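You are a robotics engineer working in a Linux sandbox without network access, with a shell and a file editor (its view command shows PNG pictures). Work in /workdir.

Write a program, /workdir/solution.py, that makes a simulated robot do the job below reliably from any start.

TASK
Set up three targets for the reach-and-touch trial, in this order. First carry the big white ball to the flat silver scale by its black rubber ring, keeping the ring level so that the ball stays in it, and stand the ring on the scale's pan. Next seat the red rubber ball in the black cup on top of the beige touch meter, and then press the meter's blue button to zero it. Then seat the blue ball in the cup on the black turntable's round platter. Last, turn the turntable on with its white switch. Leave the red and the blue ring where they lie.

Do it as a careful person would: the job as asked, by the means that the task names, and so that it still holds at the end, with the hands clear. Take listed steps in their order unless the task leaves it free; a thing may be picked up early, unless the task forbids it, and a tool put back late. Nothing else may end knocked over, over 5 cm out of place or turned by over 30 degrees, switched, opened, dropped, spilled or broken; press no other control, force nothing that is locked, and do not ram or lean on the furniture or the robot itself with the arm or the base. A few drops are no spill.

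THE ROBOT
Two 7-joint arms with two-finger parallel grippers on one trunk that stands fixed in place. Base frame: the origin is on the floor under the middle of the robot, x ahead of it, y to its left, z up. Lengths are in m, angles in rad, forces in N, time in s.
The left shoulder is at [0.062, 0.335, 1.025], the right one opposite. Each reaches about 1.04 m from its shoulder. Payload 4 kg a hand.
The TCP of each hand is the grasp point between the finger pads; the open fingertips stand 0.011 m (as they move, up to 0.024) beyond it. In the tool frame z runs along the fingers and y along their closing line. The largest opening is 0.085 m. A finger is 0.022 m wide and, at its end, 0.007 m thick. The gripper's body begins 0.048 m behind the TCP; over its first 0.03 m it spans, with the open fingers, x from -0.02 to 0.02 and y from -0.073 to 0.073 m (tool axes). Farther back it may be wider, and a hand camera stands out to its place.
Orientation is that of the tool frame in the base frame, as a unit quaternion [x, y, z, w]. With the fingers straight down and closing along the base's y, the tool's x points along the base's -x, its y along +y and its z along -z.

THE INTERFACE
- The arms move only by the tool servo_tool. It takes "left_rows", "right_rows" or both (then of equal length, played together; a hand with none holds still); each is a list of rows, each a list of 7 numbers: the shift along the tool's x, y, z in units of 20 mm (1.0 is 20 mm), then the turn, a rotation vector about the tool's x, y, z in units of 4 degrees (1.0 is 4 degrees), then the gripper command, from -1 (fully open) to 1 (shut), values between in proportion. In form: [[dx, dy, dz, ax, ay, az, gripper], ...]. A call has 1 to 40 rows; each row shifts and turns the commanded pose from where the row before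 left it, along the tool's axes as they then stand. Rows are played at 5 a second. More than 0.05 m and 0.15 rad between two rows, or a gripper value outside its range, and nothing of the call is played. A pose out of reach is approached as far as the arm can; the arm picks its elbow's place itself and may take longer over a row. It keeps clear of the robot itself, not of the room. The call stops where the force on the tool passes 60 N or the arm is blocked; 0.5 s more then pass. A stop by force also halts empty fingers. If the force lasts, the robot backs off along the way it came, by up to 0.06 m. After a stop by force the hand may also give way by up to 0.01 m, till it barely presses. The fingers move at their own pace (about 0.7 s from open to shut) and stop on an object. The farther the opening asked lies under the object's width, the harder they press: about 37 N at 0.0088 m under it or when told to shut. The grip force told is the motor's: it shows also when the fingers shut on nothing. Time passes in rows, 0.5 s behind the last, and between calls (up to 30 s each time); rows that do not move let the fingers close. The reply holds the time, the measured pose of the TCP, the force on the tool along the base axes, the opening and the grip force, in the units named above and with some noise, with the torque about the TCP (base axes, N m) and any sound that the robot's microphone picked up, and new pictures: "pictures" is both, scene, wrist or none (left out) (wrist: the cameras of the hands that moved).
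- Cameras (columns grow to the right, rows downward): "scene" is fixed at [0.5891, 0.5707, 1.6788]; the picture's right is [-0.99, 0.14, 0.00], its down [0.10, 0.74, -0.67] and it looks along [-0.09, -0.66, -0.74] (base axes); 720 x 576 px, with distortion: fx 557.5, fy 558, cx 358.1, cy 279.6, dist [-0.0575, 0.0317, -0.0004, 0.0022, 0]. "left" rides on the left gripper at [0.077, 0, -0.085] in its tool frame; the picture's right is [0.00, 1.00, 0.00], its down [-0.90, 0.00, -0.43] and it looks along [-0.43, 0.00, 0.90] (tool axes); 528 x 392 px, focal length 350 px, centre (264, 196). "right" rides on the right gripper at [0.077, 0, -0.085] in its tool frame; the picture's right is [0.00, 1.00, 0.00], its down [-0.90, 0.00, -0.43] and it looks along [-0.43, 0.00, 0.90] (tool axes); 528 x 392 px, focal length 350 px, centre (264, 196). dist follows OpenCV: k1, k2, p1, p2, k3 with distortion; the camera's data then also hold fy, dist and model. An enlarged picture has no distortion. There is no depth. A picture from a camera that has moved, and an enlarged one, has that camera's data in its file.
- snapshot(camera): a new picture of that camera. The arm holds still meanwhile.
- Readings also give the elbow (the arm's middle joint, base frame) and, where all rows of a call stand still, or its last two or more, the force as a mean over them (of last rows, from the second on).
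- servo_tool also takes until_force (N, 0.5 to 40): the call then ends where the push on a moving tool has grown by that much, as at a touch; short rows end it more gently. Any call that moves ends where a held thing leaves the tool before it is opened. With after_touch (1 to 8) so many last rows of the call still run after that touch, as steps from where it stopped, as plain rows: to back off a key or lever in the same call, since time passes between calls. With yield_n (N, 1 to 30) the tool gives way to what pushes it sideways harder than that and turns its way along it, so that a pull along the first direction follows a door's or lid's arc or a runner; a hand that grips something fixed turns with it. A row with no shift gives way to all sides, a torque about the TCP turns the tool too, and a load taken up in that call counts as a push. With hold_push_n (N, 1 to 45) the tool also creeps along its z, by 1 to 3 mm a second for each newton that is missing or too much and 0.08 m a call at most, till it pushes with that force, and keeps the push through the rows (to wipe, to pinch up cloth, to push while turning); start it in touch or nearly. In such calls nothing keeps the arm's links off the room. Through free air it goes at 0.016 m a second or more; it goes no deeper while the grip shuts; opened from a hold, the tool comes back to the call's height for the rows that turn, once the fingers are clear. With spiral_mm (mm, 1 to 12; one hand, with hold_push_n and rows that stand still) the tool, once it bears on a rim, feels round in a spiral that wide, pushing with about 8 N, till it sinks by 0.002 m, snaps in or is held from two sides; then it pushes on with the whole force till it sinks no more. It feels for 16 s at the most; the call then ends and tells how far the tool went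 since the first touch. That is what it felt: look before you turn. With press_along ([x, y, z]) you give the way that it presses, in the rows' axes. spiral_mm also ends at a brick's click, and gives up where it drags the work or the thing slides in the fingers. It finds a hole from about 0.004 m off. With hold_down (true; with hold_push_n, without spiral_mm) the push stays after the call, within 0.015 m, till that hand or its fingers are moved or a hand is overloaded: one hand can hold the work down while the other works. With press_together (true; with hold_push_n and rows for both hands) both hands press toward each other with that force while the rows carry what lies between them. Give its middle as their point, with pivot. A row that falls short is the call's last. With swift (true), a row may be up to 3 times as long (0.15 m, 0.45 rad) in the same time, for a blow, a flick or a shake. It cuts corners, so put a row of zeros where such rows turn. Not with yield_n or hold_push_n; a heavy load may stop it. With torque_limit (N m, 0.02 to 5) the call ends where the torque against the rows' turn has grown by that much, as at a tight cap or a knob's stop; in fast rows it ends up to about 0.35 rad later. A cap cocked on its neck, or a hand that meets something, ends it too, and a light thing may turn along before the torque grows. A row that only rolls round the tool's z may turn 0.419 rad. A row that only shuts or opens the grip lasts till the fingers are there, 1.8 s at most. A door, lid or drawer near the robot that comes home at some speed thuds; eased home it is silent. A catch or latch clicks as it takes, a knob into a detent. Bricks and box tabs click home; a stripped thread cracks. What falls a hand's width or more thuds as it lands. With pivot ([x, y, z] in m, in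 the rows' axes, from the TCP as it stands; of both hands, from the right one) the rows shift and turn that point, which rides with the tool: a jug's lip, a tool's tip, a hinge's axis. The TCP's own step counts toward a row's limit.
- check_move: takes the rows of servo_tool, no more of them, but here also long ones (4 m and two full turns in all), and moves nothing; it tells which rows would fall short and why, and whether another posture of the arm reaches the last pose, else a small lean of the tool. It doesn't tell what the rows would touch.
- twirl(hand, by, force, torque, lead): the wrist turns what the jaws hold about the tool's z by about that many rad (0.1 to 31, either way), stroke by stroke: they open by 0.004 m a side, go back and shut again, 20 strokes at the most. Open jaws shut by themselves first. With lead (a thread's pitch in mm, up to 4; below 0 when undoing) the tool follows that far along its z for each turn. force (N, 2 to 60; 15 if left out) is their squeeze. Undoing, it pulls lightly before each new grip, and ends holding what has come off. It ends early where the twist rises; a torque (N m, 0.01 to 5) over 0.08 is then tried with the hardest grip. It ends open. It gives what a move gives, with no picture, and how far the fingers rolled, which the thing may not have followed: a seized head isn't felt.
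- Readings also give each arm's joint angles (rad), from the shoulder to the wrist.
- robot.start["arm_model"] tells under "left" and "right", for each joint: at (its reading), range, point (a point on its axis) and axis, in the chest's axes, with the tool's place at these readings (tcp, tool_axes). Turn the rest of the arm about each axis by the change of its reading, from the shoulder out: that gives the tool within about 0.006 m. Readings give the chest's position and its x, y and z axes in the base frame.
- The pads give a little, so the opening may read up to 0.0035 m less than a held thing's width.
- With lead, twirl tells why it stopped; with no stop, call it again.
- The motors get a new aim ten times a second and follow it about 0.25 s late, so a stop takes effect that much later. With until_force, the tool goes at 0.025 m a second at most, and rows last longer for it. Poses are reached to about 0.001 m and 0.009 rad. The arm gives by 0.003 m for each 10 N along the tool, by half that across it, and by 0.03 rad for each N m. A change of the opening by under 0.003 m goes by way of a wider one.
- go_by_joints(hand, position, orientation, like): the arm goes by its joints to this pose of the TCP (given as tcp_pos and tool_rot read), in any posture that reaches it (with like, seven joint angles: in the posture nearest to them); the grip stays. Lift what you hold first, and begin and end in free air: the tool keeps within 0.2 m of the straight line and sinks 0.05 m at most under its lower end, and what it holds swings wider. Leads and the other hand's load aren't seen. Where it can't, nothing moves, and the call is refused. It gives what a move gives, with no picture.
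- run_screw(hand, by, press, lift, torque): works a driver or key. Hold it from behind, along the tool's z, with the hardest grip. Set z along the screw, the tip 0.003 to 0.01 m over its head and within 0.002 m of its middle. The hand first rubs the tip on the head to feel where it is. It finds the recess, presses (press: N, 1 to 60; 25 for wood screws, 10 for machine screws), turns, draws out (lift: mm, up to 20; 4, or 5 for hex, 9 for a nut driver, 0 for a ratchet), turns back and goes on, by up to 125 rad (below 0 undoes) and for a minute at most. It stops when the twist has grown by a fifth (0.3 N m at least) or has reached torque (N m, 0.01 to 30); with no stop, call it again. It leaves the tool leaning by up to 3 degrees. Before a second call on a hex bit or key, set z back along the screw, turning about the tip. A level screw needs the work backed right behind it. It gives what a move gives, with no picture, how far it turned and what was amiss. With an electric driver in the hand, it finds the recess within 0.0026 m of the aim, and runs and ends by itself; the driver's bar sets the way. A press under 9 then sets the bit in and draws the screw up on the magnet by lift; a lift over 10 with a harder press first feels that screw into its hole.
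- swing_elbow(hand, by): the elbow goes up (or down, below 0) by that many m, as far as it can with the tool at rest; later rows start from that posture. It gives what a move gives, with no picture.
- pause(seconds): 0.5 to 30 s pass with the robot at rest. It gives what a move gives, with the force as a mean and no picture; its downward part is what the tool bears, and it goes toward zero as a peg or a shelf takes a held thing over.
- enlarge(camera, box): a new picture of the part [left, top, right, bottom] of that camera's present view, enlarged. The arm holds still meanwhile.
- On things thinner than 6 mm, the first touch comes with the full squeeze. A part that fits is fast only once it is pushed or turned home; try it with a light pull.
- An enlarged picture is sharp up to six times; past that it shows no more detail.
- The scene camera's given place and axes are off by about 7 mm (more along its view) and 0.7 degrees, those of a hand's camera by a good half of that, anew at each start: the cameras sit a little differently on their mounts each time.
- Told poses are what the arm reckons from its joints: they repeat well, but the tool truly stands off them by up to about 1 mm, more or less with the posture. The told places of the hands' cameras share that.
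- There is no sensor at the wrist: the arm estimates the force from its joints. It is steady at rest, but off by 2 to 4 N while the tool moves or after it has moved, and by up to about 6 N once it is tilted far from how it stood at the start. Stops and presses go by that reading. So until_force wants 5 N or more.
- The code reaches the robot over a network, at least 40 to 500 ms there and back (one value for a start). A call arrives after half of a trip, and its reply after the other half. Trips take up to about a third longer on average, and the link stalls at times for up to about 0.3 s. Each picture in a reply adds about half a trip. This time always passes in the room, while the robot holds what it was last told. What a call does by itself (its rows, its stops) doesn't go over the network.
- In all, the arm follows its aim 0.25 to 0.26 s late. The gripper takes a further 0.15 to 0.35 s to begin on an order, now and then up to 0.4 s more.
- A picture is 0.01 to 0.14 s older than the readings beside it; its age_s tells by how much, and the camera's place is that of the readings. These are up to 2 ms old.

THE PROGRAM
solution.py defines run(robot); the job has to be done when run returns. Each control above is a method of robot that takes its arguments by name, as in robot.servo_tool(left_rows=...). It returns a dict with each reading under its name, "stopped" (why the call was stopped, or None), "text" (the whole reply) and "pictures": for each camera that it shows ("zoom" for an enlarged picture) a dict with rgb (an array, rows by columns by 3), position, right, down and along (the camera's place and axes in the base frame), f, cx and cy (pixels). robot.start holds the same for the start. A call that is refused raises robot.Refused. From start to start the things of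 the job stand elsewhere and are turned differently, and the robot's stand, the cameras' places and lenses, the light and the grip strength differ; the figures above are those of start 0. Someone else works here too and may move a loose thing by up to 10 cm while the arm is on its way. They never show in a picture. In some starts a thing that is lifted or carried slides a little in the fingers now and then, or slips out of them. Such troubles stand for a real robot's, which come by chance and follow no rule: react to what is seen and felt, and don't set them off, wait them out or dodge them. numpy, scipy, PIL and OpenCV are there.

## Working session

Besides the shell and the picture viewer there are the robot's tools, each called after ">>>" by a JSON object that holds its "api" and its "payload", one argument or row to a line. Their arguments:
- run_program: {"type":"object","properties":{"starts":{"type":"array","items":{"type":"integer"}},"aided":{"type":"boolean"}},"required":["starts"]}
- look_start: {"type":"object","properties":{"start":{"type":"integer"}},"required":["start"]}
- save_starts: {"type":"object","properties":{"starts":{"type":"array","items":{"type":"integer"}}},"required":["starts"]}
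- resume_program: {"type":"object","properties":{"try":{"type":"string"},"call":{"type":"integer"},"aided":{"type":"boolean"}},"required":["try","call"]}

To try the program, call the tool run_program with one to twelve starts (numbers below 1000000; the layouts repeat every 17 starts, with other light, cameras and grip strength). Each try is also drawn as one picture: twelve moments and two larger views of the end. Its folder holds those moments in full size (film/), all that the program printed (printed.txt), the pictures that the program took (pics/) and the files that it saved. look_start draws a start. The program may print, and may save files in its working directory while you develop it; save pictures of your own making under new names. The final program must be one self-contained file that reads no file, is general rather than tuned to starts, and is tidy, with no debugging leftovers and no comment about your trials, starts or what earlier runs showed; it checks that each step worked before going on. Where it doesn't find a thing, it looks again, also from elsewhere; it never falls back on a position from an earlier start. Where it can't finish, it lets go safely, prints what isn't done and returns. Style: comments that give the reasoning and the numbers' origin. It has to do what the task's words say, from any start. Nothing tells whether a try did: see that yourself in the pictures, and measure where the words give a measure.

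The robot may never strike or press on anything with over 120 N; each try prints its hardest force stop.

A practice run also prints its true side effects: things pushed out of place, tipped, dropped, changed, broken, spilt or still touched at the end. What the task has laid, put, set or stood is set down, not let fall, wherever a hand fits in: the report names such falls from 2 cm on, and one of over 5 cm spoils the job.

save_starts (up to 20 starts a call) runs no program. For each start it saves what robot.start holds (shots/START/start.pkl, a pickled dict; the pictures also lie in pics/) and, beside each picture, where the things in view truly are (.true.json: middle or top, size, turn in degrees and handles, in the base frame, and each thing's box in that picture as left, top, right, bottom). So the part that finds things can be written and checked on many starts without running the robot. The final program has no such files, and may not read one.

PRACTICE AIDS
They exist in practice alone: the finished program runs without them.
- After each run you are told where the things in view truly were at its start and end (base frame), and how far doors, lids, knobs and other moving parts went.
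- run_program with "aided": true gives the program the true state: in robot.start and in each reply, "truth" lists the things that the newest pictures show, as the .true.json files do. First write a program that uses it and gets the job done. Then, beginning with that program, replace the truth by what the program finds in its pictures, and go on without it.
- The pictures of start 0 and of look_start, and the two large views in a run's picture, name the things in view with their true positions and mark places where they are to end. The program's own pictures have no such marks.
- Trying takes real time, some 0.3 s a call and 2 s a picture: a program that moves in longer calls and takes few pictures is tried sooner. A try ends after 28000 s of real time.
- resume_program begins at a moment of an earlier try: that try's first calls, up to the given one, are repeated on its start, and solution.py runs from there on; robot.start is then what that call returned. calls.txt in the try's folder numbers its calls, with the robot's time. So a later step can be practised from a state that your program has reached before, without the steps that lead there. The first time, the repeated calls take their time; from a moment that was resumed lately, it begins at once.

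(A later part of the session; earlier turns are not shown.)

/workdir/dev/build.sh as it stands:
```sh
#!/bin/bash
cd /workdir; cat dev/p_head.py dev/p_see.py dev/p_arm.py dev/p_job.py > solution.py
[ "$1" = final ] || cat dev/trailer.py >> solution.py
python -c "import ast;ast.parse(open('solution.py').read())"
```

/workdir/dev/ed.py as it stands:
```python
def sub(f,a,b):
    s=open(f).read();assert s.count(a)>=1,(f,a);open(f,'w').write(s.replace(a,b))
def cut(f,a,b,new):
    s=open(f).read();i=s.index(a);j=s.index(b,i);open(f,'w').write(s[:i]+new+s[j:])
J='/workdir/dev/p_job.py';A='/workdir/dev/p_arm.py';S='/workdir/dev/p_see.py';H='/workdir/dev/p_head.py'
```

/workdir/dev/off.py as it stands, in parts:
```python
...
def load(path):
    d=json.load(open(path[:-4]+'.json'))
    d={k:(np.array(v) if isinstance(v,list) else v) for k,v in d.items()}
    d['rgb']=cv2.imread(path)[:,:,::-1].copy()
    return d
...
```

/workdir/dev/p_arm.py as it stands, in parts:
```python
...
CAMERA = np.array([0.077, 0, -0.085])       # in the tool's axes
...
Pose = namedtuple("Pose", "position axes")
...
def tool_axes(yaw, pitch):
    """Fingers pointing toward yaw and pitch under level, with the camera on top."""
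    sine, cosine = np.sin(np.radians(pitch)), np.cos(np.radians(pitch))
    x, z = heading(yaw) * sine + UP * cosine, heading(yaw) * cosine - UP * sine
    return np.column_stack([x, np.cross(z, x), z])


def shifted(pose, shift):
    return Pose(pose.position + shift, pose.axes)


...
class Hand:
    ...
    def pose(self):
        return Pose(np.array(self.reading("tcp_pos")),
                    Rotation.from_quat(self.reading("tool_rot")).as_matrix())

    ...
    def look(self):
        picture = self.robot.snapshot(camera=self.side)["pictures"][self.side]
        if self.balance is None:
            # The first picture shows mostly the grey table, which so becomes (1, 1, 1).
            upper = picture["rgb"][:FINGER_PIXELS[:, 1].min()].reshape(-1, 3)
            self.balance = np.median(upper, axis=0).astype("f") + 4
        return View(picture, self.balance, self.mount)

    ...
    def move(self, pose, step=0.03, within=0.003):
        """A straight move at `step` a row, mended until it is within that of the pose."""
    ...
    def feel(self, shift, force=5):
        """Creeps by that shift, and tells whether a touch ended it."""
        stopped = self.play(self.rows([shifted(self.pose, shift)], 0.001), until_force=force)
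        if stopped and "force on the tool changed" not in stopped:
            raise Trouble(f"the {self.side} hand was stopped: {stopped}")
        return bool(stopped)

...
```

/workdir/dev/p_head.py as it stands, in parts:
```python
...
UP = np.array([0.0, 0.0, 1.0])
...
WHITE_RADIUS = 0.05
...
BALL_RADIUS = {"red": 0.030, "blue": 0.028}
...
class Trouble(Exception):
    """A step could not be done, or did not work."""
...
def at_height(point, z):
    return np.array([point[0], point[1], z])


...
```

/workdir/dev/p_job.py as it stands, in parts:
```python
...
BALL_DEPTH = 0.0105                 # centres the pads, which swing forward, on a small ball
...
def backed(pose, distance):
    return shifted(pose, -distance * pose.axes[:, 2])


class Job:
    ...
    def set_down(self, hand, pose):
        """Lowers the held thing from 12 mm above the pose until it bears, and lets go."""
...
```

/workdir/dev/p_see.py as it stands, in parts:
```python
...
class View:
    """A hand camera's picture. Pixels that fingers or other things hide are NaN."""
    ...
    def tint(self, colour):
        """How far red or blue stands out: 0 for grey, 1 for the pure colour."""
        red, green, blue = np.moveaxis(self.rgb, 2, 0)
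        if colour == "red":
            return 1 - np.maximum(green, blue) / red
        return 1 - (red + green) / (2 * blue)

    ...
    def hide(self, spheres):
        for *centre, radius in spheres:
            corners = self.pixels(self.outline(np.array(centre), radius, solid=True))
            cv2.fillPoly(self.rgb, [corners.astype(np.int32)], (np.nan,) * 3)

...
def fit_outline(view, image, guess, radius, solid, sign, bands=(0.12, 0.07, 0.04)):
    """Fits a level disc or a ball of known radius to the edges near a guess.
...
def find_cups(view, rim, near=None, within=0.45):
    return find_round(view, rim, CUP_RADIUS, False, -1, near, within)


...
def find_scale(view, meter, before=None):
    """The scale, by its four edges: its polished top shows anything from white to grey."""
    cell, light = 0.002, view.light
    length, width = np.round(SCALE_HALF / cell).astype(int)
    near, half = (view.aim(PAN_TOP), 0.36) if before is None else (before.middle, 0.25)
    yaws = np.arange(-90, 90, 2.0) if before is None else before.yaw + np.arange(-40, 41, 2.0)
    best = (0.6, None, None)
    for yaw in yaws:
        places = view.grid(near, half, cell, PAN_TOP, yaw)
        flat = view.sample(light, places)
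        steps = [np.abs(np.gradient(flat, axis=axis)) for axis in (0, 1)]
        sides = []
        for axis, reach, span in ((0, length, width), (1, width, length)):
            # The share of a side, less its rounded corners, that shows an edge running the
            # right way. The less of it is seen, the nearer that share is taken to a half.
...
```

```bash
cd /workdir && cat dev/p_job.py; cat dev/trailer.py
```

```text
# ---------------------------------------------------------------------------- the job

# Where the cameras go, 0.48 m over the table, until all things are found. One picture
# covers about 0.5 by 0.7 m; together they cover all that the arms reach.
STATIONS = [("left", 0.68, 0.15), ("right", 0.66, -0.20), ("right", 0.46, -0.06),
            ("left", 0.46, 0.18), ("right", 0.46, -0.36), ("left", 0.46, 0.45),
            ("right", 0.72, -0.40), ("left", 0.72, 0.42), ("right", 0.60, -0.02)]

# The ball overhangs the ring, so the fingers come from the side, as flat as the box under
# the gripper allows. Their tips stop 6 mm short of the ring's middle: 3 mm farther they
# would squeeze the ball, 3 mm less and they would slip off the ring.
RING_PITCH, RING_SHORT = 26, 0.006
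RING_SQUEEZE = 0.070                # firm on the 79 mm ring; more would crush the rubber
RING_HELD = (0.0725, 0.0785)        # openings read on the ring; more is the ball
SKIM = 0.0008                       # the fingers' lower corners over the table
BALL_DEPTH = 0.0105                 # centres the pads, which swing forward, on a small ball


def ring_pose(foot, yaw, short=RING_SHORT):
    """The pose that grips a ring standing at foot."""
    axes = tool_axes(yaw, RING_PITCH)
    corner = foot + SKIM * UP - heading(yaw) * (short + 0.013 * np.tan(np.radians(RING_PITCH)))
    return Pose(corner + 0.011 * axes[:, 0] - fingertip(0.078) * axes[:, 2], axes)


def ball_pose(centre, yaw, pitch):
    axes = tool_axes(yaw, pitch)
    return Pose(centre - BALL_DEPTH * axes[:, 2], axes)


def backed(pose, distance):
    return shifted(pose, -distance * pose.axes[:, 2])


class Job:
    def __init__(self, robot):
        self.robot = robot
        self.left, self.right = Hand(robot, "left"), Hand(robot, "right")
        self.known = {}                     # each thing as it was last seen

    def other(self, hand):
        return self.left if hand is self.right else self.right

    # ------------------------------------------------------------------------ finding

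    def survey(self, *lost):
        """Looks from one station after another until every thing has a place."""
        finders = {"meter": find_meter, "turntable": find_turntable,
                   "scale": lambda view: find_scale(view, self.known.get("meter")),
                   "white": find_white_ball,
                   "red": lambda view: find_small_ball(view, "red"),
                   "blue": lambda view: find_small_ball(view, "blue")}
        for name in lost:
            del self.known[name]
        for side, x, y in STATIONS:
            missing = [name for name in finders if name not in self.known]
            if not missing:
                return
            hand = getattr(self, side)
            station = camera_pose(np.array([x, y, TABLE]), 0.48, 0)
            if apart(self.other(hand).pose.position, station.position) < 0.27:
                self.other(hand).park()
            hand.travel(station)
            view = hand.look()
            for name in missing:
                found = finders[name](view)
                if found is not None:
                    self.known[name] = found
        missing = [name for name in finders if name not in self.known]
        if missing:
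            raise Trouble("not found anywhere: " + ", ".join(missing))

    def look_closely(self, hand, name, place, distance, find):
        """Looks at a thing from close above; if it isn't there, turned, and then all over."""
        for attempt in range(4):
            if attempt == 2:
                self.survey(name)
                self.other(hand).park()
            view = hand.look_at(place(self.known[name]), distance, 25 * (attempt % 2))
            found = find(view)
            if found is not None:
                self.known[name] = found
                return view, found
        raise Trouble(f"{name}: not to be made out from close by")

    def blocks(self, *but):
        """What stands on the table, for keeping clear of it."""
        meter, turntable, scale = (self.known[k] for k in ("meter", "turntable", "scale"))
        blocks = {
            "meter": [Block(offset(at_height(meter.cup, BUTTON_TOP), meter.yaw, [-0.055, 0]),
                            meter.yaw, [0.105, 0.072], 0),
                      Block(meter.cup, meter.yaw, [0.036, 0.036], 0)],
            "turntable": [Block(offset(at_height(turntable.platter, PLATTER_RIM), turntable.yaw,
                                       [-0.036, 0]), turntable.yaw, [0.14, 0.104], 0)],
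            "scale": [Block(scale.middle, scale.yaw, SCALE_HALF, 0)],
            "white": [Block(self.known["white"], 0, [0, 0], WHITE_RADIUS)]}
        for colour, radius in BALL_RADIUS.items():
            ball = self.known[colour]
            blocks[colour] = [Block(ball, 0, [0, 0], radius),
                              Block(at_height(ball, TABLE + RING_HEIGHT), 0, [0.035, 0.035], 0)]
        return [block for name, parts in blocks.items() if name not in but for block in parts]

    # ------------------------------------------------------------------------ handling

    def roomiest(self, hand, options, blocks):
        """Of (drawback, pose) options, the pose with most room to things and joints' ends.

        2 cm and 0.4 rad are room enough, also 4.5 cm back where the hand comes and goes;
        with that much, the drawback decides.
        """
        def merit(option):
            drawback, pose = option
            return min(min(1, clearance(hand_spheres(there), blocks) / 0.02, hand.arm.ease(there) / 0.4)
                       for there in (pose, backed(pose, 0.045))) - drawback

        best = max(options, key=merit)
        print('ROOM', best[0], best[1].position, bearing(best[1].axes[:, 2]), merit(best))
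        if merit(best) + best[0] < 0.1:
            raise Trouble(f"there is no room for the {hand.side} hand")
        return best[1]

    def carry(self, hand, goal, load, blocks):
        """Takes the held thing to the goal's yaw and place, as low as clears everything.

        A low way keeps a fall short if the thing should slip. load is a sphere round it.
        """
        start = hand.pose
        held = (load[:3] - start.position) @ start.axes

        def spheres(pose):
            return np.vstack([hand_spheres(pose), [*(pose.position + pose.axes @ held), load[3]]])

        for z in np.arange(max(start.position[2], goal.position[2]), SAFE, 0.005):
            ends = [Pose(at_height(pose.position, z), pose.axes) for pose in (start, goal)]
            if all(clearance(spheres(between(*ends, share)), blocks) > 0.015
                   for share in np.linspace(0, 1, 25)):
                break
        print('CARRY z', z)
        if z > start.position[2] + 0.002:
            hand.move(ends[0], 0.012)
        hand.move(ends[1], 0.02)

    def set_down(self, hand, pose):
        """Lowers the held thing from 12 mm above the pose until it bears, and lets go."""
        hand.move(shifted(pose, 0.012 * UP), 0.01, within=0.0015)
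        # The force reading wanders, so a touch counts only where there is something to touch.
        for _ in range(4):
            touched = hand.feel(UP * (pose.position[2] - 0.008 - hand.pose.position[2]))
            if not touched or hand.pose.position[2] < pose.position[2] + 0.004:
                break
        print('DOWN', touched, hand.pose.position - pose.position)
        hand.grip(OPEN)
        hand.taken_from = None
        hand.move(backed(hand.pose, 0.045), 0.01)

    def let_go(self):
        """Puts back whatever a hand still holds, and lifts both hands clear."""
        for hand in (self.left, self.right):
            try:
                if hand.taken_from is not None and hand.holds(0.04, OPEN):
                    home = hand.taken_from
                    if hand.pose.position[2] > home.position[2] + 0.012:
                        hand.move(Pose(at_height(home.position, hand.pose.position[2]), home.axes), 0.02)
                    self.set_down(hand, home)
                elif hand.pose.position[2] < SAFE - 0.08:
                    hand.grip(OPEN if hand.opening else 0)
                    hand.move(backed(hand.pose, 0.045), 0.01)
                hand.taken_from = None
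                hand.rise()
                hand.grip(OPEN)
            except (Trouble, self.robot.Refused) as trouble:
                print(f"The {hand.side} hand isn't clear: {trouble}")

    # ------------------------------------------------------------------------ white ball

    def watch_scale(self, hidden=()):
        """The scale as the left camera sees it now, with what hides it left out."""
        view = self.left.look()
        view.hide(hidden)
        scale = find_scale(view, self.known["meter"], self.known["scale"])
        if scale is None:
            raise Trouble("the scale isn't where it was")
        self.known["scale"] = scale
        return view, scale

    def pose_on_pan(self, short):
        """The hand stays on the right of the pan, out of the left camera's sight line.

        The pan is 6 cm wider than the ring, which may stand a little aside if that gives room.
        """
        pan = self.known["scale"].pan
        return self.roomiest(self.right, [
            (abs(yaw - 55) / 3600 + 25 * abs(aside), ring_pose(pan + aside * heading(yaw + 90), yaw, short))
            for yaw in range(40, 116, 5) for aside in (-0.016, -0.008, 0, 0.008, 0.016)],
            self.blocks("white", "scale"))

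    def grip_ring(self):
        hand = self.right
        view, ball = self.look_closely(hand, "white", lambda ball: ball, 0.28, find_white_ball)
        if apart(ball, view.aim(ball[2])) > 0.04:
            view, ball = self.look_closely(hand, "white", lambda ball: ball, 0.28, find_white_ball)
        sightings = [(view, ball, TABLE + WHITE_ON_RING)]

        def look_again():
            """One more view makes the camera's mount and the ball's place surer."""
            view = hand.look()
            seen = find_white_ball(view)
            if seen is None or apart(seen, ball) > 0.015:
                raise Trouble("the white ball isn't where it was")
            sightings.append((view, seen, TABLE + WHITE_ON_RING))
            self.known["white"] = hand.calibrate(sightings)
            print('CAL', self.known["white"], hand.mount)
            return at_height(self.known["white"], TABLE)

        hand.move(camera_pose(ball, 0.22, hand.yaw_to(ball) - 45))
        foot = look_again()
        pan = self.known["scale"].pan
        self.left.travel(camera_pose(pan, 0.45, -55, 63))
        self.watch_scale()
        put = self.pose_on_pan(RING_SHORT)
        yaw = bearing(self.roomiest(hand, [(abs(yaw - 55) / 3600, ring_pose(foot, yaw))
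                                           for yaw in range(-45, 116, 5)], self.blocks("white")).axes[:, 2])

        hand.travel(shifted(ring_pose(foot, yaw, 0.06), 0.07 * UP))
        foot = look_again()
        take = ring_pose(foot, yaw)
        hand.can_follow([ring_pose(foot, yaw, 0.045), take, shifted(take, 0.08 * UP),
                         shifted(put, 0.06 * UP), put, backed(put, 0.045)])
        # The grip's height must be right to a millimetre, so feel for the table beside the
        # ring. Open fingers are shorter than gripping ones and touch it 2 mm lower.
        beside = ring_pose(foot, yaw, 0.045)
        hand.move(shifted(beside, 0.004 * UP), 0.015)
        hand.feel(-0.011 * UP)
        level = np.clip(hand.pose.position[2] - beside.position[2] + 0.002, -0.002, 0.002)
        print('LEVEL', level)
        hand.move(shifted(beside, (level + 0.002) * UP))
        foot = look_again() + level * UP

        short = RING_SHORT
        for _ in range(4):
            hand.move(ring_pose(foot, yaw, short), 0.008, within=0.0007)
            hand.grip(RING_SQUEEZE)
            print('RING', short, hand.pose.position - ring_pose(foot, yaw, short).position, hand.reading("width"), hand.reading("grasp_force"))
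            if hand.holds(*RING_HELD):
                hand.taken_from = hand.pose
                return short
            short += 0.004 if hand.reading("width") > RING_HELD[1] else -0.003
            hand.grip(OPEN)
        raise Trouble("the fingers get no hold on the ring")

    def weigh_white_ball(self):
        hand = self.right
        self.survey()
        short = self.grip_ring()
        # Where the ball's middle lies in the tool's axes, now and all the way.
        held = (self.known["white"] - hand.pose.position) @ hand.pose.axes

        def load():
            if not hand.holds(*RING_HELD):
                raise Trouble("the ring has slipped out of the fingers")
            return np.r_[hand.pose.position + hand.pose.axes @ held, WHITE_RADIUS + 0.008]

        # The right camera sees little but the ball now, so the left one watches the scale.
        hand.move(shifted(hand.pose, 0.02 * UP), 0.006)
        for _ in range(4):
            pan = self.known["scale"].pan
            put = self.pose_on_pan(short)
            self.carry(hand, shifted(put, 0.02 * UP), load(), self.blocks("white"))
            if apart(self.watch_scale([*hand_spheres(hand.pose), load()])[1].pan, pan) > 0.01:
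                continue
            hand.move(shifted(put, 0.02 * UP), 0.012)
            if apart(self.watch_scale([*hand_spheres(hand.pose), load()])[1].pan, pan) < 0.01:
                break
        else:
            raise Trouble("the scale doesn't stay in its place")
        self.set_down(hand, put)
        hand.rise()

        expected = at_height(put.position + put.axes @ held, PAN_TOP + WHITE_ON_RING)
        view, scale = self.watch_scale([*hand_spheres(hand.pose), [*expected, WHITE_RADIUS]])
        # Against the polished pan the ball's edge may be the brighter or the darker side.
        ball, support = fit_outline(self.left.look(), expected, WHITE_RADIUS, True, 0, (0.25, 0.12, 0.06))
        print('ONPAN', support, ball - expected, ball - scale.pan)
        if support < 0.45 or apart(ball, scale.pan) > 0.025 or abs(ball[2] - expected[2]) > 0.025:
            raise Trouble("the white ball isn't seen on the pan")
        self.known["white"] = at_height(ball, expected[2])

    # ------------------------------------------------------------------------ small balls

    def seat_ball(self, hand, colour, device, rim, seat):
        radius = BALL_RADIUS[colour]
        self.survey()
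        self.other(hand).park()
        find = lambda view: find_small_ball(view, colour)
        view, ball = self.look_closely(hand, colour, lambda ball: ball, 0.28, find)
        if apart(ball, view.aim(ball[2])) > 0.04:
            view, ball = self.look_closely(hand, colour, lambda ball: ball, 0.28, find)
        wanted = hand.yaw_to(ball)
        # A pitch of 72 puts the camera over the ball, where its ring doesn't shift its outline.
        yaw = bearing(self.roomiest(hand, [(abs(turn) / 3600, ball_pose(ball, wanted + turn, 72))
                                           for turn in range(-90, 91, 10)], self.blocks(colour)).axes[:, 2])
        hand.travel(backed(ball_pose(ball, yaw, 72), 0.07))
        seen = find(hand.look())
        if seen is None or apart(seen, ball) > 0.012:
            raise Trouble(f"the {colour} ball isn't where it was")
        print('BALL', ball, seen)
        hand.move(ball_pose(seen, yaw, 72), 0.015)
        hand.grip(2 * radius - 0.01)        # 10 mm under its width gives the full squeeze
        hand.taken_from = hand.pose

        def load():
            if not hand.holds(2 * radius - 0.006, 2 * radius + 0.003):
                raise Trouble(f"the {colour} ball isn't in the fingers")
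            return np.r_[backed(hand.pose, -BALL_DEPTH).position, radius]

        load()
        hand.move(shifted(hand.pose, 0.025 * UP), 0.008)
        cup = self.known[device].cup
        yaw = hand.yaw_to(cup)
        goal = at_height(cup, seat + radius)
        pitch = next((pitch for pitch in range(72, 40, -4)
                      if hand.arm.ease(ball_pose(goal + 0.04 * UP, yaw, pitch)) > 0.25), 40)
        # 6 cm short of the cup, the camera sees it over the ball.
        self.carry(hand, ball_pose(goal + 0.035 * UP - 0.06 * heading(yaw), yaw, pitch),
                   load(), self.blocks(colour))
        view = hand.look()
        view.hide([load() + [0, 0, 0, 0.003]])
        cups = find_cups(view, rim, cup, 0.03)
        if not cups:
            raise Trouble(f"the {device}'s cup isn't seen")
        print('CUP', cup, cups[0], pitch)
        goal = at_height(cups[0], seat + radius)
        hand.move(ball_pose(goal + 0.035 * UP, yaw, pitch), 0.02)
        load()
        self.set_down(hand, ball_pose(goal, yaw, pitch))

        hand.move(backed(hand.pose, 0.06))
        ball = find_small_ball(hand.look(), colour, seat)
        print('SEATED', ball, goal)
        if ball is None or apart(ball, goal) > 0.01:
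            raise Trouble(f"the {colour} ball isn't seen in the cup")
        self.known[colour] = ball

    def seat_red_ball(self):
        self.seat_ball(self.right, "red", "meter", METER_RIM, METER_SEAT)

    def seat_blue_ball(self):
        self.seat_ball(self.left, "blue", "turntable", PLATTER_RIM, PLATTER_SEAT)

    # ------------------------------------------------------------------------ controls

    def zero_meter(self):
        hand, rough = self.right, self.known["meter"].button
        for turn in (0, 25, -25):
            buttons = [button for button in find_buttons(hand.look_at(rough, 0.24, turn))
                       if apart(button, rough) < 0.02]
            if buttons:
                break
        else:
            raise Trouble("the zero button isn't seen from close by")
        print('BUTTON', rough, buttons)
        # The shut fingers lean a little, for reach. Their lowest edge, 11 mm off the tool's
        # axis, comes down 2 mm before the button's middle.
        axes = tool_axes(hand.yaw_to(rough), 78)
        touch = Pose(buttons[0] - fingertip(0) * axes[:, 2] + 0.009 * axes[:, 0], axes)
        hand.grip(0)
        hand.move(shifted(touch, 0.008 * UP), 0.02, within=0.0015)
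        # The button sinks 4 mm under a few N and clicks at the bottom.
        hand.feel(-0.018 * UP, force=10)
        clicked = "click" in hand.reply["text"]
        print('PRESS', clicked, hand.pose.position - touch.position)
        hand.move(shifted(touch, 0.03 * UP))
        hand.grip(OPEN)
        if not clicked:
            raise Trouble("the zero button didn't click")

    def platter_turns(self):
        """Whether the blue ball goes round the platter's middle, as it does in its cup."""
        hand, platter = self.left, self.known["turntable"].platter
        views = [hand.look_at(platter, 0.32)]
        self.robot.pause(seconds=0.7)
        views.append(hand.look())
        balls = [find_small_ball(view, "blue", PLATTER_SEAT) for view in views]
        print('TURNS', balls)
        if any(ball is None or abs(apart(ball, platter) - CUP_ORBIT) > 0.015 for ball in balls):
            raise Trouble("the blue ball isn't seen on the platter")
        return apart(*balls) > 0.006

    def switch_on(self):
        hand, turntable = self.left, self.known["turntable"]
        for turn in (0, 25, -25):
            pivot = find_switch(hand.look_at(turntable.switch, 0.24, turn),
                                turntable.switch, turntable.yaw)
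            if pivot is not None:
                break
        else:
            raise Trouble("the white switch isn't seen from close by")
        print('SWITCH', turntable.switch, pivot)
        # The lever leans 14 mm forward and stands 18 mm high. The shut fingers come down
        # 28 mm before its pivot, to 10 mm over the lid, and push it back.
        backward, axes = heading(turntable.yaw), tool_axes(turntable.yaw, 82)
        corner = pivot - 0.028 * backward + 0.01 * UP
        ready = Pose(corner - fingertip(0) * axes[:, 2] - 0.011 * axes[:, 0], axes)
        hand.grip(0)
        hand.move(shifted(ready, 0.03 * UP))
        hand.move(ready, 0.01, within=0.0015)
        hand.feel(0.033 * backward, force=10)
        print('PUSH', "click" in hand.reply["text"], hand.pose.position - ready.position)
        hand.move(shifted(ready, 0.01 * backward + 0.03 * UP), 0.015)
        hand.grip(OPEN)
        if not self.platter_turns():
            raise Trouble("the platter doesn't turn")
        hand.park()


def run(robot):
    job = Job(robot)
    steps = [("stand the white ball's ring on the scale", job.weigh_white_ball),
             ("seat the red ball on the meter", job.seat_red_ball),
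             ("zero the meter", job.zero_meter),
             ("seat the blue ball on the turntable", job.seat_blue_ball),
             ("switch the turntable on", job.switch_on)]
    for number, (name, step) in enumerate(steps):
        # Each try of a step begins with empty hands and a fresh look.
        for _ in range(TRIES):
            try:
                step()
                print("Done:", name)
                break
            except (Trouble, robot.Refused) as trouble:
                print(f"Trying to {name}: {trouble}")
                job.let_go()
        else:
            print("Not done:", "; ".join(name for name, _ in steps[number:]))
            return
TRIES=3


# ---- development only
def run(robot, _run=run):
    import sys, json, builtins, traceback
    np.set_printoptions(precision=4, suppress=True, linewidth=200)
    log = open('log.txt', 'w', buffering=1); out = sys.stdout
    class Tee:
        def write(s, t):
            log.write(t)
            if t.startswith(('Trying', 'Not done', 'The ')): out.write(t[:200] + '\n')
        def flush(s): pass
    sys.stdout = Tee()
    T = {}; N = [0]
    def note(r):
        for t in r.get('truth') or []:
            n = t['name']; c = np.array(t.get('centre', t.get('top')))
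            if n not in ('white ball', 'red ball', 'blue ball', 'bench scale'): continue
            if n in T and np.linalg.norm(T[n] - c) > 0.003: print('      truth', n, T[n], '->', c)
            T[n] = c
    note(robot.start)
    class Spy:
        def __getattr__(s, name):
            f = getattr(robot, name)
            if name in ('start', 'Refused'): return f
            def call(**k):
                N[0] += 1; r = f(**k)
                h = k.get('hand') or k.get('camera') or ('left' if 'left_rows' in k else 'right')
                if 'time' in r and name != 'check_move':
                    print(f"  {N[0]} {name[:5]} {h[0]} t{r['time']} p{r[h+'_tcp_pos']} w{r[h+'_width']} g{r[h+'_grasp_force']} F{r[h+'_contact_force']} q{np.round(r[h+'_joint angles'],2).tolist()}")
                    for l in r['text'].split('\n'):
                        if not l.startswith(('time', 'left_', 'right_', 'chest', 'right joints', 'left joints')): print('     >', l[:160])
                else: print(f"  {N[0]} {name} {h}")
                note(r); return r
            return call
    try: _run(Spy())
    except Exception: traceback.print_exc(file=out); traceback.print_exc(file=log)
    sys.stdout = out
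```

```bash
cd /workdir && ls runs/009_start4 runs/009_start4/pics && cut -c1-150 runs/009_start4/log.txt | grep -v "^     > " | sed 's/ q\[.*//' | head -150; cat dev/off.py dev/tile.py
```

```text
runs/009_start4:
calls.txt
film
film.png
log.txt
pics
printed.txt
solution.py

runs/009_start4/pics:
000_left.json
000_left.png
000_right.json
000_right.png
000_scene.json
000_scene.png
003_left.json
003_left.png
006_right.json
006_right.png
008_right.json
008_right.png
012_right.json
012_right.png
014_right.json
014_right.png
017_left.json
017_left.png
023_right.json
023_right.png
029_right.json
029_right.png
039_left.json
039_left.png
042_left.json
042_left.png
049_left.json
049_left.png
050_left.json
050_left.png
056_right.json
056_right.png
061_right.json
061_right.png
068_right.json
068_right.png
077_right.json
077_right.png
082_right.json
082_right.png
095_left.json
095_left.png
100_left.json
100_left.png
107_left.json
107_left.png
121_left.json
121_left.png
125_left.json
125_left.png
132_left.json
132_left.png
145_left.json
145_left.png
149_left.json
149_left.png
156_left.json
156_left.png
  1 go_by l t9.4 p[0.6468, 0.1499, 1.2198] w0.0851 g0.1 F[-0.4, 1.5, -1.2]
  2 snapshot left
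SCALE (0.6, None, None)
  3 go_by r t17.3 p[0.6267, -0.2002, 1.2195] w0.0851 g0.0 F[0.2, -2.5, -0.8]
  4 snapshot right
SCALE (np.float32(0.6582443), array([ 0.4713, -0.1365,  0.868 ]), np.float64(0.0))
  5 go_by r t21.4 p[0.4265, -0.0603, 1.2201] w0.0851 g0.0 F[1.5, -1.4, -0.5]
  6 snapshot right
SCALE (np.float32(0.9328113), array([ 0.4715, -0.1332,  0.868 ]), np.float64(0.0))
  7 go_by r t26.0 p[0.6778, -0.3145, 1.0893] w0.0851 g0.1 F[-1.1, -0.2, 1.3]
  8 servo r t26.8 p[0.6779, -0.3144, 1.0756] w0.0851 g0.1 F[-1.0, -1.0, 0.7]
  9 snapshot right
  10 servo r t29.2 p[0.6857, -0.2925, 1.0153] w0.0851 g0.1 F[0.5, -1.8, 1.0]
  11 snapshot right
CAL [ 0.709  -0.3179  0.9022] [ 0.0017  0.0009  0.0013 -0.0004  0.0019 -0.    ]
  12 go_by l t34.3 p[0.3842, 0.0176, 1.1564] w0.0851 g0.2 F[-1.3, 1.3, -0.9]
  13 snapshot left
SCALE (np.float32(0.8959347), array([ 0.4755, -0.1372,  0.868 ]), np.float64(0.0))
ROOM 0.002777777777777778 [ 0.4851 -0.1552  0.8847] 65.0 0.41249120802781913
ROOM 0.0 [ 0.6977 -0.3341  0.8667] 54.99999999999999 1.0
  14 servo r t42.6 p[0.6857, -0.2929, 1.0887] w0.0851 g0.1 F[-0.6, 0.1, 0.6]
  15 go_by r t50.3 p[0.6664, -0.3787, 1.0896] w0.0851 g0.0 F[1.6, 0.4, -1.4]
  16 servo r t52.1 p[0.6677, -0.3773, 0.9373] w0.0851 g0.1 F[0.5, -0.7, -0.3]
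  17 snapshot right
CAL [ 0.7101 -0.3185  0.902 ] [ 0.0012 -0.0003  0.0023 -0.0005  0.0044 -0.0001]
  18 check_move right
CHECK every row is in reach
  19 servo r t54.4 p[0.6766, -0.3673, 0.8702] w0.0851 g0.0 F[1.4, -1.9, -0.7]
  20 servo r t57.2 p[0.6763, -0.3673, 0.8648] w0.0851 g0.2 F[1.1, -1.5, 1.0]
LEVEL 9.298925318767907e-05
  21 servo r t58.0 p[0.6765, -0.3659, 0.8686] w0.0851 g0.0 F[0.8, -0.4, -1.7]
  22 snapshot right
CAL [ 0.7102 -0.3186  0.902 ] [ 0.0008 -0.0004  0.0026 -0.0006  0.0056 -0.0008]
  23 servo r t60.0 p[0.6991, -0.3357, 0.8665] w0.0851 g0.1 F[0.5, -1.3, -1.1]
  24 servo r t60.7 p[0.699, -0.3347, 0.8677] w0.0851 g0.0 F[0.4, -2.4, -1.0]
  25 servo r t61.5 p[0.6986, -0.3345, 0.8666] w0.0851 g0.1 F[1.2, -1.3, -1.1]
  26 servo r t62.8 p[0.6983, -0.3346, 0.867] w0.0752 g10.7 F[0.9, -0.5, 0.7]
      truth white ball [ 0.71  -0.32   0.902] -> [ 0.712 -0.317  0.905]
RING 0.006 [-0.0005  0.0002  0.0002] 0.0752 10.7
  27 servo r t64.2 p[0.6981, -0.335, 0.8866] w0.0752 g10.5 F[1.8, -0.6, -3.7]
      truth white ball [ 0.712 -0.317  0.905] -> [ 0.712 -0.317  0.924]
ROOM 0.002777777777777778 [ 0.4851 -0.1552  0.8847] 65.0 0.41249120802781913
CARRY z 0.9297070107468124
  28 servo r t69.2 p[0.6984, -0.335, 0.9296] w0.0752 g11.1 F[1.1, -1.2, -3.4]
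      truth white ball [ 0.712 -0.317  0.924] -> [ 0.712 -0.317  0.967]
  29 servo r t72.6 p[0.4847, -0.155, 0.9306] w0.0752 g10.0 F[1.7, -1.3, -1.8]
      truth white ball [ 0.712 -0.317  0.967] -> [ 0.495 -0.135  0.968]
  30 snapshot left
SCALE (np.float32(0.6198781), array([ 0.4775, -0.1372,  0.868 ]), np.float64(0.0))
  31 servo r t74.3 p[0.4844, -0.1552, 0.9037] w0.0752 g11.0 F[2.0, -0.5, -0.2]
      truth white ball [ 0.494 -0.135  0.968] -> [ 0.495 -0.135  0.941]
  32 snapshot left
SCALE (np.float32(0.65477127), array([ 0.4756, -0.1393,  0.868 ]), np.float64(2.0))
  33 servo r t75.6 p[0.4859, -0.1558, 0.8969] w0.0752 g10.7 F[0.0, -0.3, -0.5]
      truth white ball [ 0.495 -0.135  0.941] -> [ 0.496 -0.135  0.935]
  34 servo r t79.2 p[0.4859, -0.1557, 0.8852] w0.0752 g10.5 F[0.9, -0.5, 0.6]
      truth white ball [ 0.496 -0.135  0.935] -> [ 0.496 -0.135  0.923]
DOWN True [ 0.0008 -0.0005  0.0005]
  35 servo r t80.4 p[0.4859, -0.1557, 0.8852] w0.0851 g0.1 F[1.0, -0.4, -0.2]
      truth white ball [ 0.496 -0.135  0.923] -> [ 0.495 -0.138  0.92 ]
  36 servo r t82.0 p[0.4677, -0.1923, 0.905] w0.0851 g0.0 F[1.6, 1.7, -2.0]
  37 servo r t84.2 p[0.4679, -0.192, 1.09] w0.0851 g0.1 F[1.6, -0.4, -2.2]
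  38 snapshot left
SCALE (np.float32(0.8307389), array([ 0.4776, -0.1413,  0.868 ]), np.float64(0.0))
  39 snapshot left
ONPAN 0.8472222222222222 [0.0042 0.0011 0.0063] [0.0025 0.0052 0.0583]
Done: stand the white ball's ring on the scale
  40 go_by l t89.5 p[0.5497, 0.4502, 1.1499] w0.0851 g0.1 F[0.5, 1.7, -0.2]
  41 go_by r t94.3 p[0.4879, -0.2794, 1.0902] w0.0851 g0.0 F[-0.3, 0.1, -0.4]
  42 servo r t95.3 p[0.4885, -0.2778, 1.0498] w0.0851 g0.0 F[-0.2, -1.1, 1.9]
  43 snapshot right
ROOM 0.013888888888888888 [ 0.5185 -0.2806  0.89  ] 56.93468742601537 0.9861111111111112
  44 servo r t97.3 p[0.4876, -0.2785, 1.0896] w0.0851 g0.0 F[0.0, -1.6, -1.5]
  45 go_by r t100.4 p[0.5063, -0.2986, 1.0899] w0.0851 g0.1 F[-0.4, 0.2, -1.0]
  46 servo r t102.0 p[0.5063, -0.2986, 0.9565] w0.0851 g0.1 F[0.1, -0.7, 1.0]
  47 snapshot right
BALL [ 0.5202 -0.2778  0.88  ] [ 0.52   -0.2781  0.88  ]
  48 servo r t103.8 p[0.5188, -0.2813, 0.8895] w0.0851 g0.1 F[-0.5, 0.8, 1.7]
  49 servo r t105.1 p[0.5186, -0.2814, 0.89] w0.0595 g20.6 F[-0.6, -0.2, 1.6]
  50 servo r t106.5 p[0.5186, -0.2816, 0.9149] w0.0595 g20.2 F[-0.1, -0.2, -2.5]
      truth red ball [ 0.52 -0.28  0.88] -> [ 0.52  -0.28   0.905]
CARRY z 0.9919860934210992
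  51 servo r t108.5 p[0.5188, -0.2811, 0.9921] w0.0595 g20.4 F[0.3, 0.0, -2.8]
      truth red ball [ 0.52  -0.28   0.905] -> [ 0.52  -0.28   0.982]
  52 servo r t111.9 p[0.7027, -0.0883, 0.9909] w0.0595 g20.6 F[-1.9, -0.7, -2.3]
      truth red ball [ 0.52  -0.28   0.982] -> [ 0.705 -0.088  0.981]
  53 snapshot right
CUP [ 0.7626 -0.0659  0.922 ] [ 0.7609 -0.0683  0.922 ] 72
  54 servo r t113.3 p[0.7579, -0.0684, 0.992] w0.0595 g20.7 F[-0.2, -1.3, -1.8]
      truth red ball [ 0.705 -0.088  0.981] -> [ 0.76  -0.068  0.982]
  55 servo r t114.5 p[0.7576, -0.07, 0.9692] w0.0595 g20.8 F[-0.5, 0.2, 0.3]
      truth red ball [ 0.76  -0.068  0.982] -> [ 0.76 -0.07  0.96]
  56 servo r t118.9 p[0.7582, -0.0697, 0.9553] w0.0595 g20.8 F[-0.3, -0.4, 2.8]
      truth red ball [ 0.76 -0.07  0.96] -> [ 0.76  -0.069  0.946]
DOWN True [ 0.0003 -0.0003 -0.0017]
  57 servo r t120.1 p[0.7581, -0.07, 0.9546] w0.0851 g0.0 F[-1.3, -0.2, 0.8]
  58 servo r t121.6 p[0.7449, -0.0752, 0.9983] w0.0851 g0.1 F[-1.0, -0.7, -1.4]
  59 servo r t122.6 p[0.7267, -0.0814, 1.0543] w0.0851 g0.1 F[-0.2, -1.1, -0.6]
  60 snapshot right
SEATED [ 0.76   -0.0678  0.947 ] [ 0.7609 -0.0683  0.947 ]
Done: seat the red ball on the meter
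  61 servo r t124.0 p[0.7273, -0.0822, 1.0907] w0.0851 g0.0 F[-0.7, -0.3, -0.5]
  62 go_by r t127.0 p[0.6017, -0.1209, 1.0902] w0.0851 g0.1 F[0.2, -0.1, -0.2]
  63 servo r t128.1 p[0.6011, -0.1216, 1.043] w0.0851 g0.1 F[-0.4, -1.5, 1.2]
  64 snapshot right
BUTTON [ 0.6325 -0.109   0.913 ] [array([ 0.6287, -0.1131,  0.913 ])]
  65 servo r t130.1 p[0.6012, -0.1213, 1.0429] w0.0 g20.1 F[-0.9, -0.5, 1.0]
  66 servo r t132.0 p[0.6317, -0.1113, 0.9463] w0.0 g20.1 F[-1.0, -0.6, 0.7]
  67 servo r t136.4 p[0.6317, -0.1114, 0.9332] w0.0 g15.2 F[-2.3, -1.8, 8.4]
PRESS True [-0.0005  0.0003 -0.0054]
  68 servo r t137.4 p[0.6322, -0.1114, 0.9641] w0.0 g20.1 F[0.0, -1.8, 0.0]
  69 servo r t138.1 p[0.6325, -0.1118, 0.9692] w0.0 g20.5 F[0.7, -1.3, -0.2]
  70 servo r t139.9 p[0.6326, -0.1124, 0.9691] w0.0851 g0.0 F[-0.4, -0.8, 0.7]
Done: zero the meter
  71 servo r t141.5 p[0.6319, -0.1116, 1.0893] w0.0851 g0.1 F[0.3, -0.1, -1.0]
  72 go_by r t144.7 p[0.5498, -0.4503, 1.1502] w0.0851 g0.0 F[0.6, 0.6, -1.0]
  73 go_by l t146.9 p[0.4519, 0.1943, 1.0904] w0.0851 g0.1 F[0.5, 1.5, -0.7]
  74 servo l t147.9 p[0.4524, 0.1949, 1.0478] w0.0851 g0.1 F[0.2, 1.9, -1.0]
  75 snapshot left
ROOM 0.0 [0.4803 0.1834 0.888 ] -19.92622035271217 1.0
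  76 servo l t150.4 p[0.4517, 0.1956, 1.0904] w0.0851 g0.1 F[0.1, 1.5, -1.4]
  77 go_by l t151.7 p[0.4599, 0.191, 1.0904] w0.0851 g0.0 F[0.2, 2.6, -1.1]
  78 servo l t153.3 p[0.4595, 0.1907, 0.9548] w0.0851 g0.1 F[1.3, 1.5, -1.1]
  79 snapshot left
BALL [0.4833 0.1823 0.878 ] [0.482  0.1821 0.878 ]
  80 servo l t155.2 p[0.4794, 0.1835, 0.8873] w0.0851 g0.1 F[0.6, 0.9, 0.4]
  81 servo l t156.6 p[0.4793, 0.1836, 0.8874] w0.0557 g20.1 F[0.3, 2.5, 1.7]
      truth blue ball [0.48  0.18  0.878] -> [0.481 0.183 0.878]
  82 servo l t157.9 p[0.4792, 0.1838, 0.913] w0.0557 g20.1 F[0.8, 2.3, -2.7]
      truth blue ball [0.481 0.183 0.878] -> [0.481 0.183 0.904]
CARRY z 0.9859860934210992
  83 servo l t160.0 p[0.4791, 0.1833, 0.9861] w0.0557 g20.0 F[0.0, 2.7, -2.0]
      truth blue ball [0.481 0.183 0.904] -> [0.481 0.183 0.976]
  84 servo l t163.2 p[0.7187, 0.1654, 0.9853] w0.0557 g20.3 F[-0.2, 2.0, -1.5]
      truth blue ball [0.481 0.183 0.976] -> [0.716 0.166 0.972]
  85 snapshot left
Trying to seat the blue ball on the turntable: the turntable's cup isn't seen
  86 servo l t166.6 p[0.4793, 0.1859, 0.987] w0.0557 g21.0 F[1.3, 2.4, -1.0]
      truth blue ball [0.717 0.166 0.972] -> [0.477 0.187 0.974]
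  87 servo l t168.9 p[0.4793, 0.1826, 0.8994] w0.0557 g20.2 F[0.9, 1.2, -0.5]
      truth blue ball [0.477 0.187 0.974] -> [0.477 0.184 0.886]
  88 servo l t172.0 p[0.4791, 0.1829, 0.8915] w0.0557 g20.5 F[0.3, 1.7, -1.8]
      truth blue ball [0.477 0.184 0.886] -> [0.477 0.184 0.879]
  89 servo l t173.2 p[0.4796, 0.1828, 0.891] w0.0557 g20.4 F[0.3, 2.4, 0.0]
DOWN True [ 0.0003 -0.0008  0.0036]
  90 servo l t175.0 p[0.4796, 0.1828, 0.891] w0.0851 g0.0 F[-0.2, 1.8, 0.1]
  91 servo l t176.6 p[0.4664, 0.1874, 0.9344] w0.0851 g0.1 F[-0.2, 0.8, -0.2]
  92 servo l t178.3 p[0.4671, 0.1887, 1.0899] w0.0851 g0.0 F[-0.3, 1.9, 0.3]
  93 servo l t179.1 p[0.4671, 0.1883, 1.0894] w0.0851 g0.1 F[0.1, 2.2, 0.1]
  94 servo r t179.9 p[0.5502, -0.4498, 1.1501] w0.0851 g0.0 F[0.0, -0.7, 0.4]
"""offline helpers: load saved pictures and the truth"""
import json,glob,os,cv2,numpy as np
np.set_printoptions(precision=4,suppress=True,linewidth=200)
def load(path):
    d=json.load(open(path[:-4]+'.json'))
    d={k:(np.array(v) if isinstance(v,list) else v) for k,v in d.items()}
    d['rgb']=cv2.imread(path)[:,:,::-1].copy()
    return d
_L={}
def layout(s):
    s%=17
    if s in _L: return _L[s]
    T={}
    for c in('scene','left','right'):
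        for t in json.load(open(f'/workdir/shots/{s}/pics/000_{c}.true.json'))['things']:
            T[t['name']]=np.array(t.get('centre',t.get('top')))
    o=T['red ball']-[0.57,-0.28,0.88]
    _L[s]=dict(white=o+[0.76,-0.32,0.902],red=T['red ball'],blue=T['blue ball'],pan=T['bench scale pan'],seat=T['touch meter seat'],cup=T['turntable cup'],
        button=o+[0.679,-0.115,0.913],platter=o+[0.825,0.19,0.906],switch=o+[0.677,0.27,0.895])
    return _L[s]
def start_of(run): return int(run.rstrip('/').split('start')[-1])
def pics(run,hand): return sorted(p for p in glob.glob(f'{run}/pics/*_{hand}.png') if not os.path.basename(p).startswith('000'))
def ortho(pic,z,c,half,cell):
    n=int(2*half/cell);g=(np.arange(n)-n/2+.5)*cell
    P=np.stack([c[0]-g[:,None]+0*g[None],c[1]-g[None]+0*g[:,None],np.full((n,n),z)],-1)-pic['position']
    d=P@pic['along'];u=pic['cx']+pic['f']*(P@pic['right'])/d-.5;v=pic['cy']+pic['f']*(P@pic['down'])/d-.5
    return cv2.remap(pic['rgb'],u.astype('f'),v.astype('f'),cv2.INTER_CUBIC)
import sys, cv2, numpy as np
out=sys.argv[1]; cols=int(sys.argv[2]); w=int(sys.argv[3]); fs=sys.argv[4:]
ims=[]
for f in fs:
    im=cv2.imread(f); h=int(round(im.shape[0]*w/im.shape[1])); im=cv2.resize(im,(w,h),interpolation=cv2.INTER_AREA if w<im.shape[1] else cv2.INTER_CUBIC)
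    cv2.putText(im,'/'.join(f.split('/')[-3::2])[:-4],(4,14),0,0.45,(0,255,255),1); ims.append(im)
H=max(i.shape[0] for i in ims)
ims=[np.pad(i,((0,H-i.shape[0]),(0,0),(0,0))) for i in ims]
while len(ims)%cols: ims.append(ims[0]*0)
cv2.imwrite(out,np.vstack([np.hstack(ims[i:i+cols]) for i in range(0,len(ims),cols)]))
```

```bash
cd /workdir && R=runs/009_start4/pics && python dev/tile.py dev/v.png 3 528 $R/068_right.png $R/077_right.png $R/107_left.png $R/039_left.png $R/042_left.png $R/049_left.png; ls runs/*/pics | wc -l
```

```text
1121
```

View /workdir/dev/v.png

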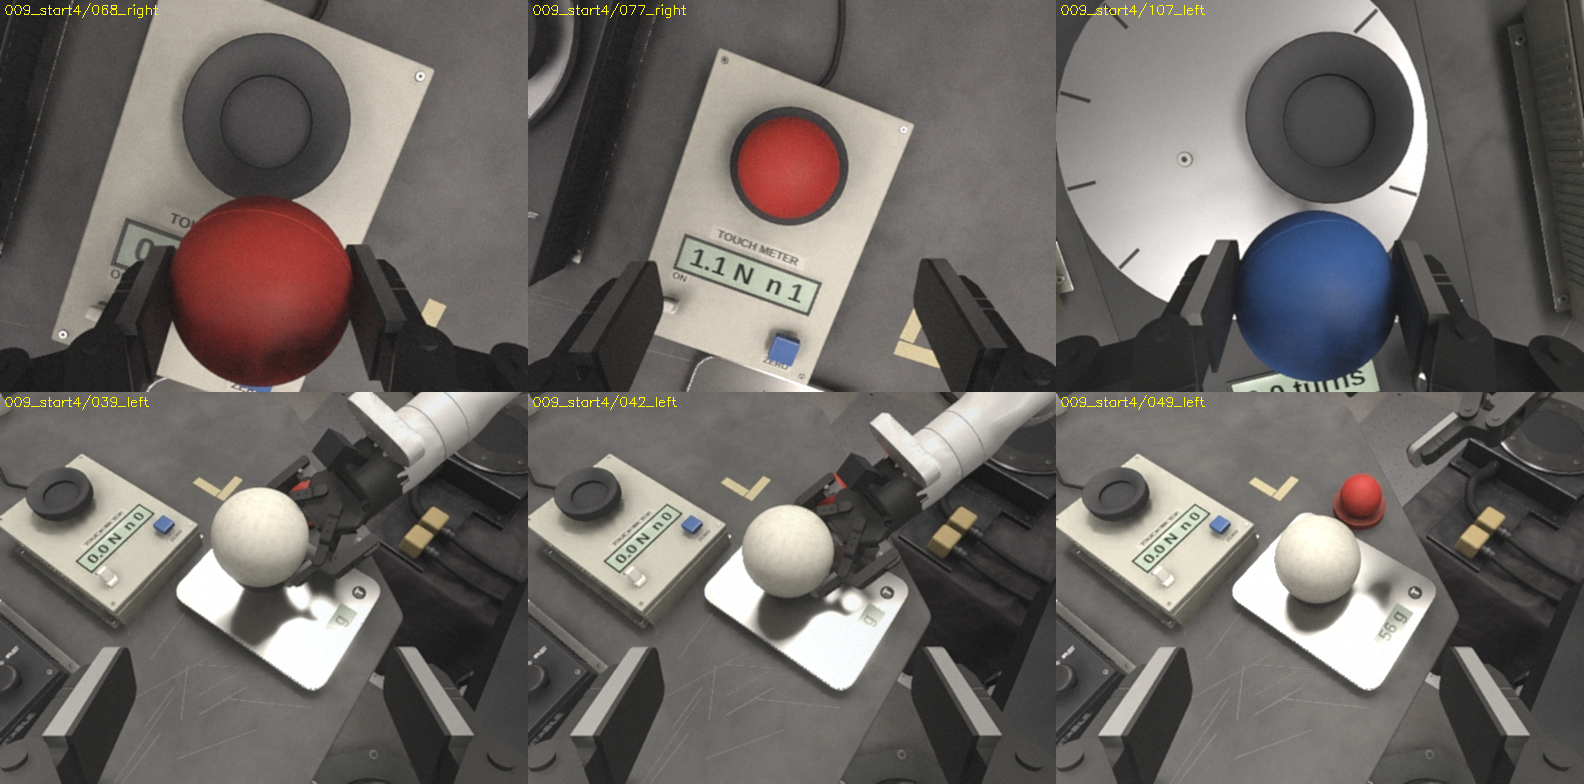

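```bash
cd /workdir && cat > /tmp/e.py <<'EOF'
exec(open('/workdir/dev/ed.py').read())
sub(J,'''        ball, support = fit_outline(self.left.look(), expected, WHITE_RADIUS, True, 0, (0.25, 0.12, 0.06))''',
'''        view = self.left.look()
        ball, support = fit_outline(view, view.light, expected, WHITE_RADIUS, True, 0, (0.25, 0.12, 0.06))''')
sub(S,"best = (0.6, None, None)","best = (0.7 if before is None else 0.6, None, None)")
EOF
python /tmp/e.py; cat dev/t5.py | head -30
cat > dev/t10.py <<'EOF'
exec(open('/workdir/dev/off.py').read())
for p in('head','see','arm'): exec(open(f'/workdir/dev/p_{p}.py').read())
R='/workdir/runs/009_start4/pics/'
for f,b,c,tr in(('068_right','006_right','red',[0.705,-0.088,0.981]),('107_left','003_left','blue',[0.716,0.166,0.972]),('132_left','003_left','blue',None),('156_left','003_left','blue',None)):
    bal=np.median(load(R+b+'.png')['rgb'][:238].reshape(-1,3),axis=0).astype('f')+4
    v=View(load(R+f+'.png'),bal,np.zeros(6))
    tool=v.axes@np.array([[0,1,0],[-.903,0,-.429],[-.429,0,.903]])
    g=v.origin+tool@(np.array([0,0,BALL_DEPTH])-CAMERA)
    for im in(v.tint(c),):
        print(f,g,fit_outline(v,im,g,BALL_RADIUS[c],True,1,(0.35,0.15,0.06)),tr)
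EOF
python dev/t10.py
```

```text
import sys,time,warnings;sys.path.insert(0,'dev')
from off import *
exec(open('dev/p_head.py').read()+open('dev/p_see.py').read())
def e(a,b): return 'None' if a is None else str(((a-b)*1000).round(0).astype(int))
for run in ['runs/006_start0']+sorted(glob.glob('runs/007*')):
    s=start_of(run);L=layout(s)
    for h in('left','right'):
        if h=='right' and s in(2,5,15,23): continue
        P=pics(run,h);bal=np.median(load(P[0])['rgb'][:240].reshape(-1,3),axis=0).astype('f')+4
        for p in P[:2]:
            t=time.time();v=View(load(p),bal,np.zeros(6));DBG.clear()
            m=find_meter(v);tt=find_turntable(v);sc=find_scale(v,Meter(L['seat'],L['button'],0))
            print(s,os.path.basename(p),'W',e(find_white_ball(v),L['white']),'R',e(find_small_ball(v,'red'),L['red']),'B',e(find_small_ball(v,'blue'),L['blue']),
              'M',m and (e(m.cup,L['seat']),e(m.button,L['button']),round(m.yaw%360)),'T',tt and (e(tt.cup,L['cup']),e(tt.switch,L['switch']),round(tt.yaw,1),e(find_switch(v,tt.switch,tt.yaw),L['switch'])),
              'S',sc and (e(sc.pan,L['pan']),sc.yaw),{k:np.round(x,3) for k,x in DBG.items()},round(time.time()-t,1))Traceback (most recent call last):
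  File "/workdir/dev/t10.py", line 8, in <module>
    g=v.origin+tool@(np.array([0,0,BALL_DEPTH])-CAMERA)
                                   ^^^^^^^^^^
NameError: name 'BALL_DEPTH' is not defined
```

```bash
cd /workdir && sed -i "s/('head','see','arm')/('head','see','arm','job')/" dev/t10.py && python dev/t10.py
```

```text
068_right [ 0.7055 -0.0862  0.9798] (array([ 0.7041, -0.0857,  0.9811]), np.float64(0.8571428571428571)) [0.705, -0.088, 0.981]
107_left [0.7224 0.1658 0.9763] (array([0.7176, 0.1684, 0.9731]), np.float64(0.7777777777777778)) [0.716, 0.166, 0.972]
132_left [0.7219 0.1656 0.976 ] (array([0.718 , 0.168 , 0.9757]), np.float64(0.7777777777777778)) None
156_left [0.7219 0.1635 0.9765] (array([0.7201, 0.1655, 0.9761]), np.float64(0.7916666666666666)) None
```

```bash
cd /workdir && cat > /tmp/e.py <<'EOF'
exec(open('/workdir/dev/ed.py').read())
cut(J,'''        view = hand.look()
        view.hide([load() + [0, 0, 0, 0.003]])''','''        hand.move(backed(hand.pose, 0.06))''','''        view = hand.look()
        # The ball may have slid in the fingers. Seen in one picture with the cup, it shares
        # the camera's error with it.
        ball, support = fit_outline(view, view.tint(colour), load()[:3], radius, True, 1, (0.35, 0.15, 0.06))
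        held = (ball - hand.pose.position) @ hand.pose.axes
        view.hide([[*ball, radius + 0.003]])
        cups = find_cups(view, rim, cup, 0.03)
        if support < 0.45 or not cups:
            raise Trouble(f"the {colour} ball and its cup aren't both seen")
        print('CUP', cup, cups[0], pitch, held, support)
        goal, axes = at_height(cups[0], seat + radius), tool_axes(yaw, pitch)
        put = Pose(goal - axes @ held, axes)
        hand.move(shifted(put, 0.035 * UP), 0.02)
        load()
        self.set_down(hand, put, 0.008)

''')
cut(J,'    def set_down(self','        print(\'DOWN\'','''    def set_down(self, hand, pose, unsure):
        """Lowers the held thing until it bears, within `unsure` of the pose, and lets go."""
        hand.move(shifted(pose, (unsure + 0.008) * UP), 0.01, within=0.0015)
        # The force reading wanders, so a touch counts only where there is something to touch.
        for _ in range(4):
            touched = hand.feel(UP * (pose.position[2] - unsure - 0.004 - hand.pose.position[2]))
            if not touched or hand.pose.position[2] < pose.position[2] + unsure:
                break
''')
sub(J,'self.set_down(hand, home)','self.set_down(hand, home, 0.008)')
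sub(J,'self.set_down(hand, put)\n','self.set_down(hand, put, 0.004)\n')
sub(J,'home.position[2] + 0.012:','home.position[2] + 0.016:')
sub(S,"best = (0.7 if before is None else 0.6, None, None)","best = (0.7 if before is None else 0.58, None, None)")
EOF
python /tmp/e.py; dev/build.sh
```

```text
(no output)
```

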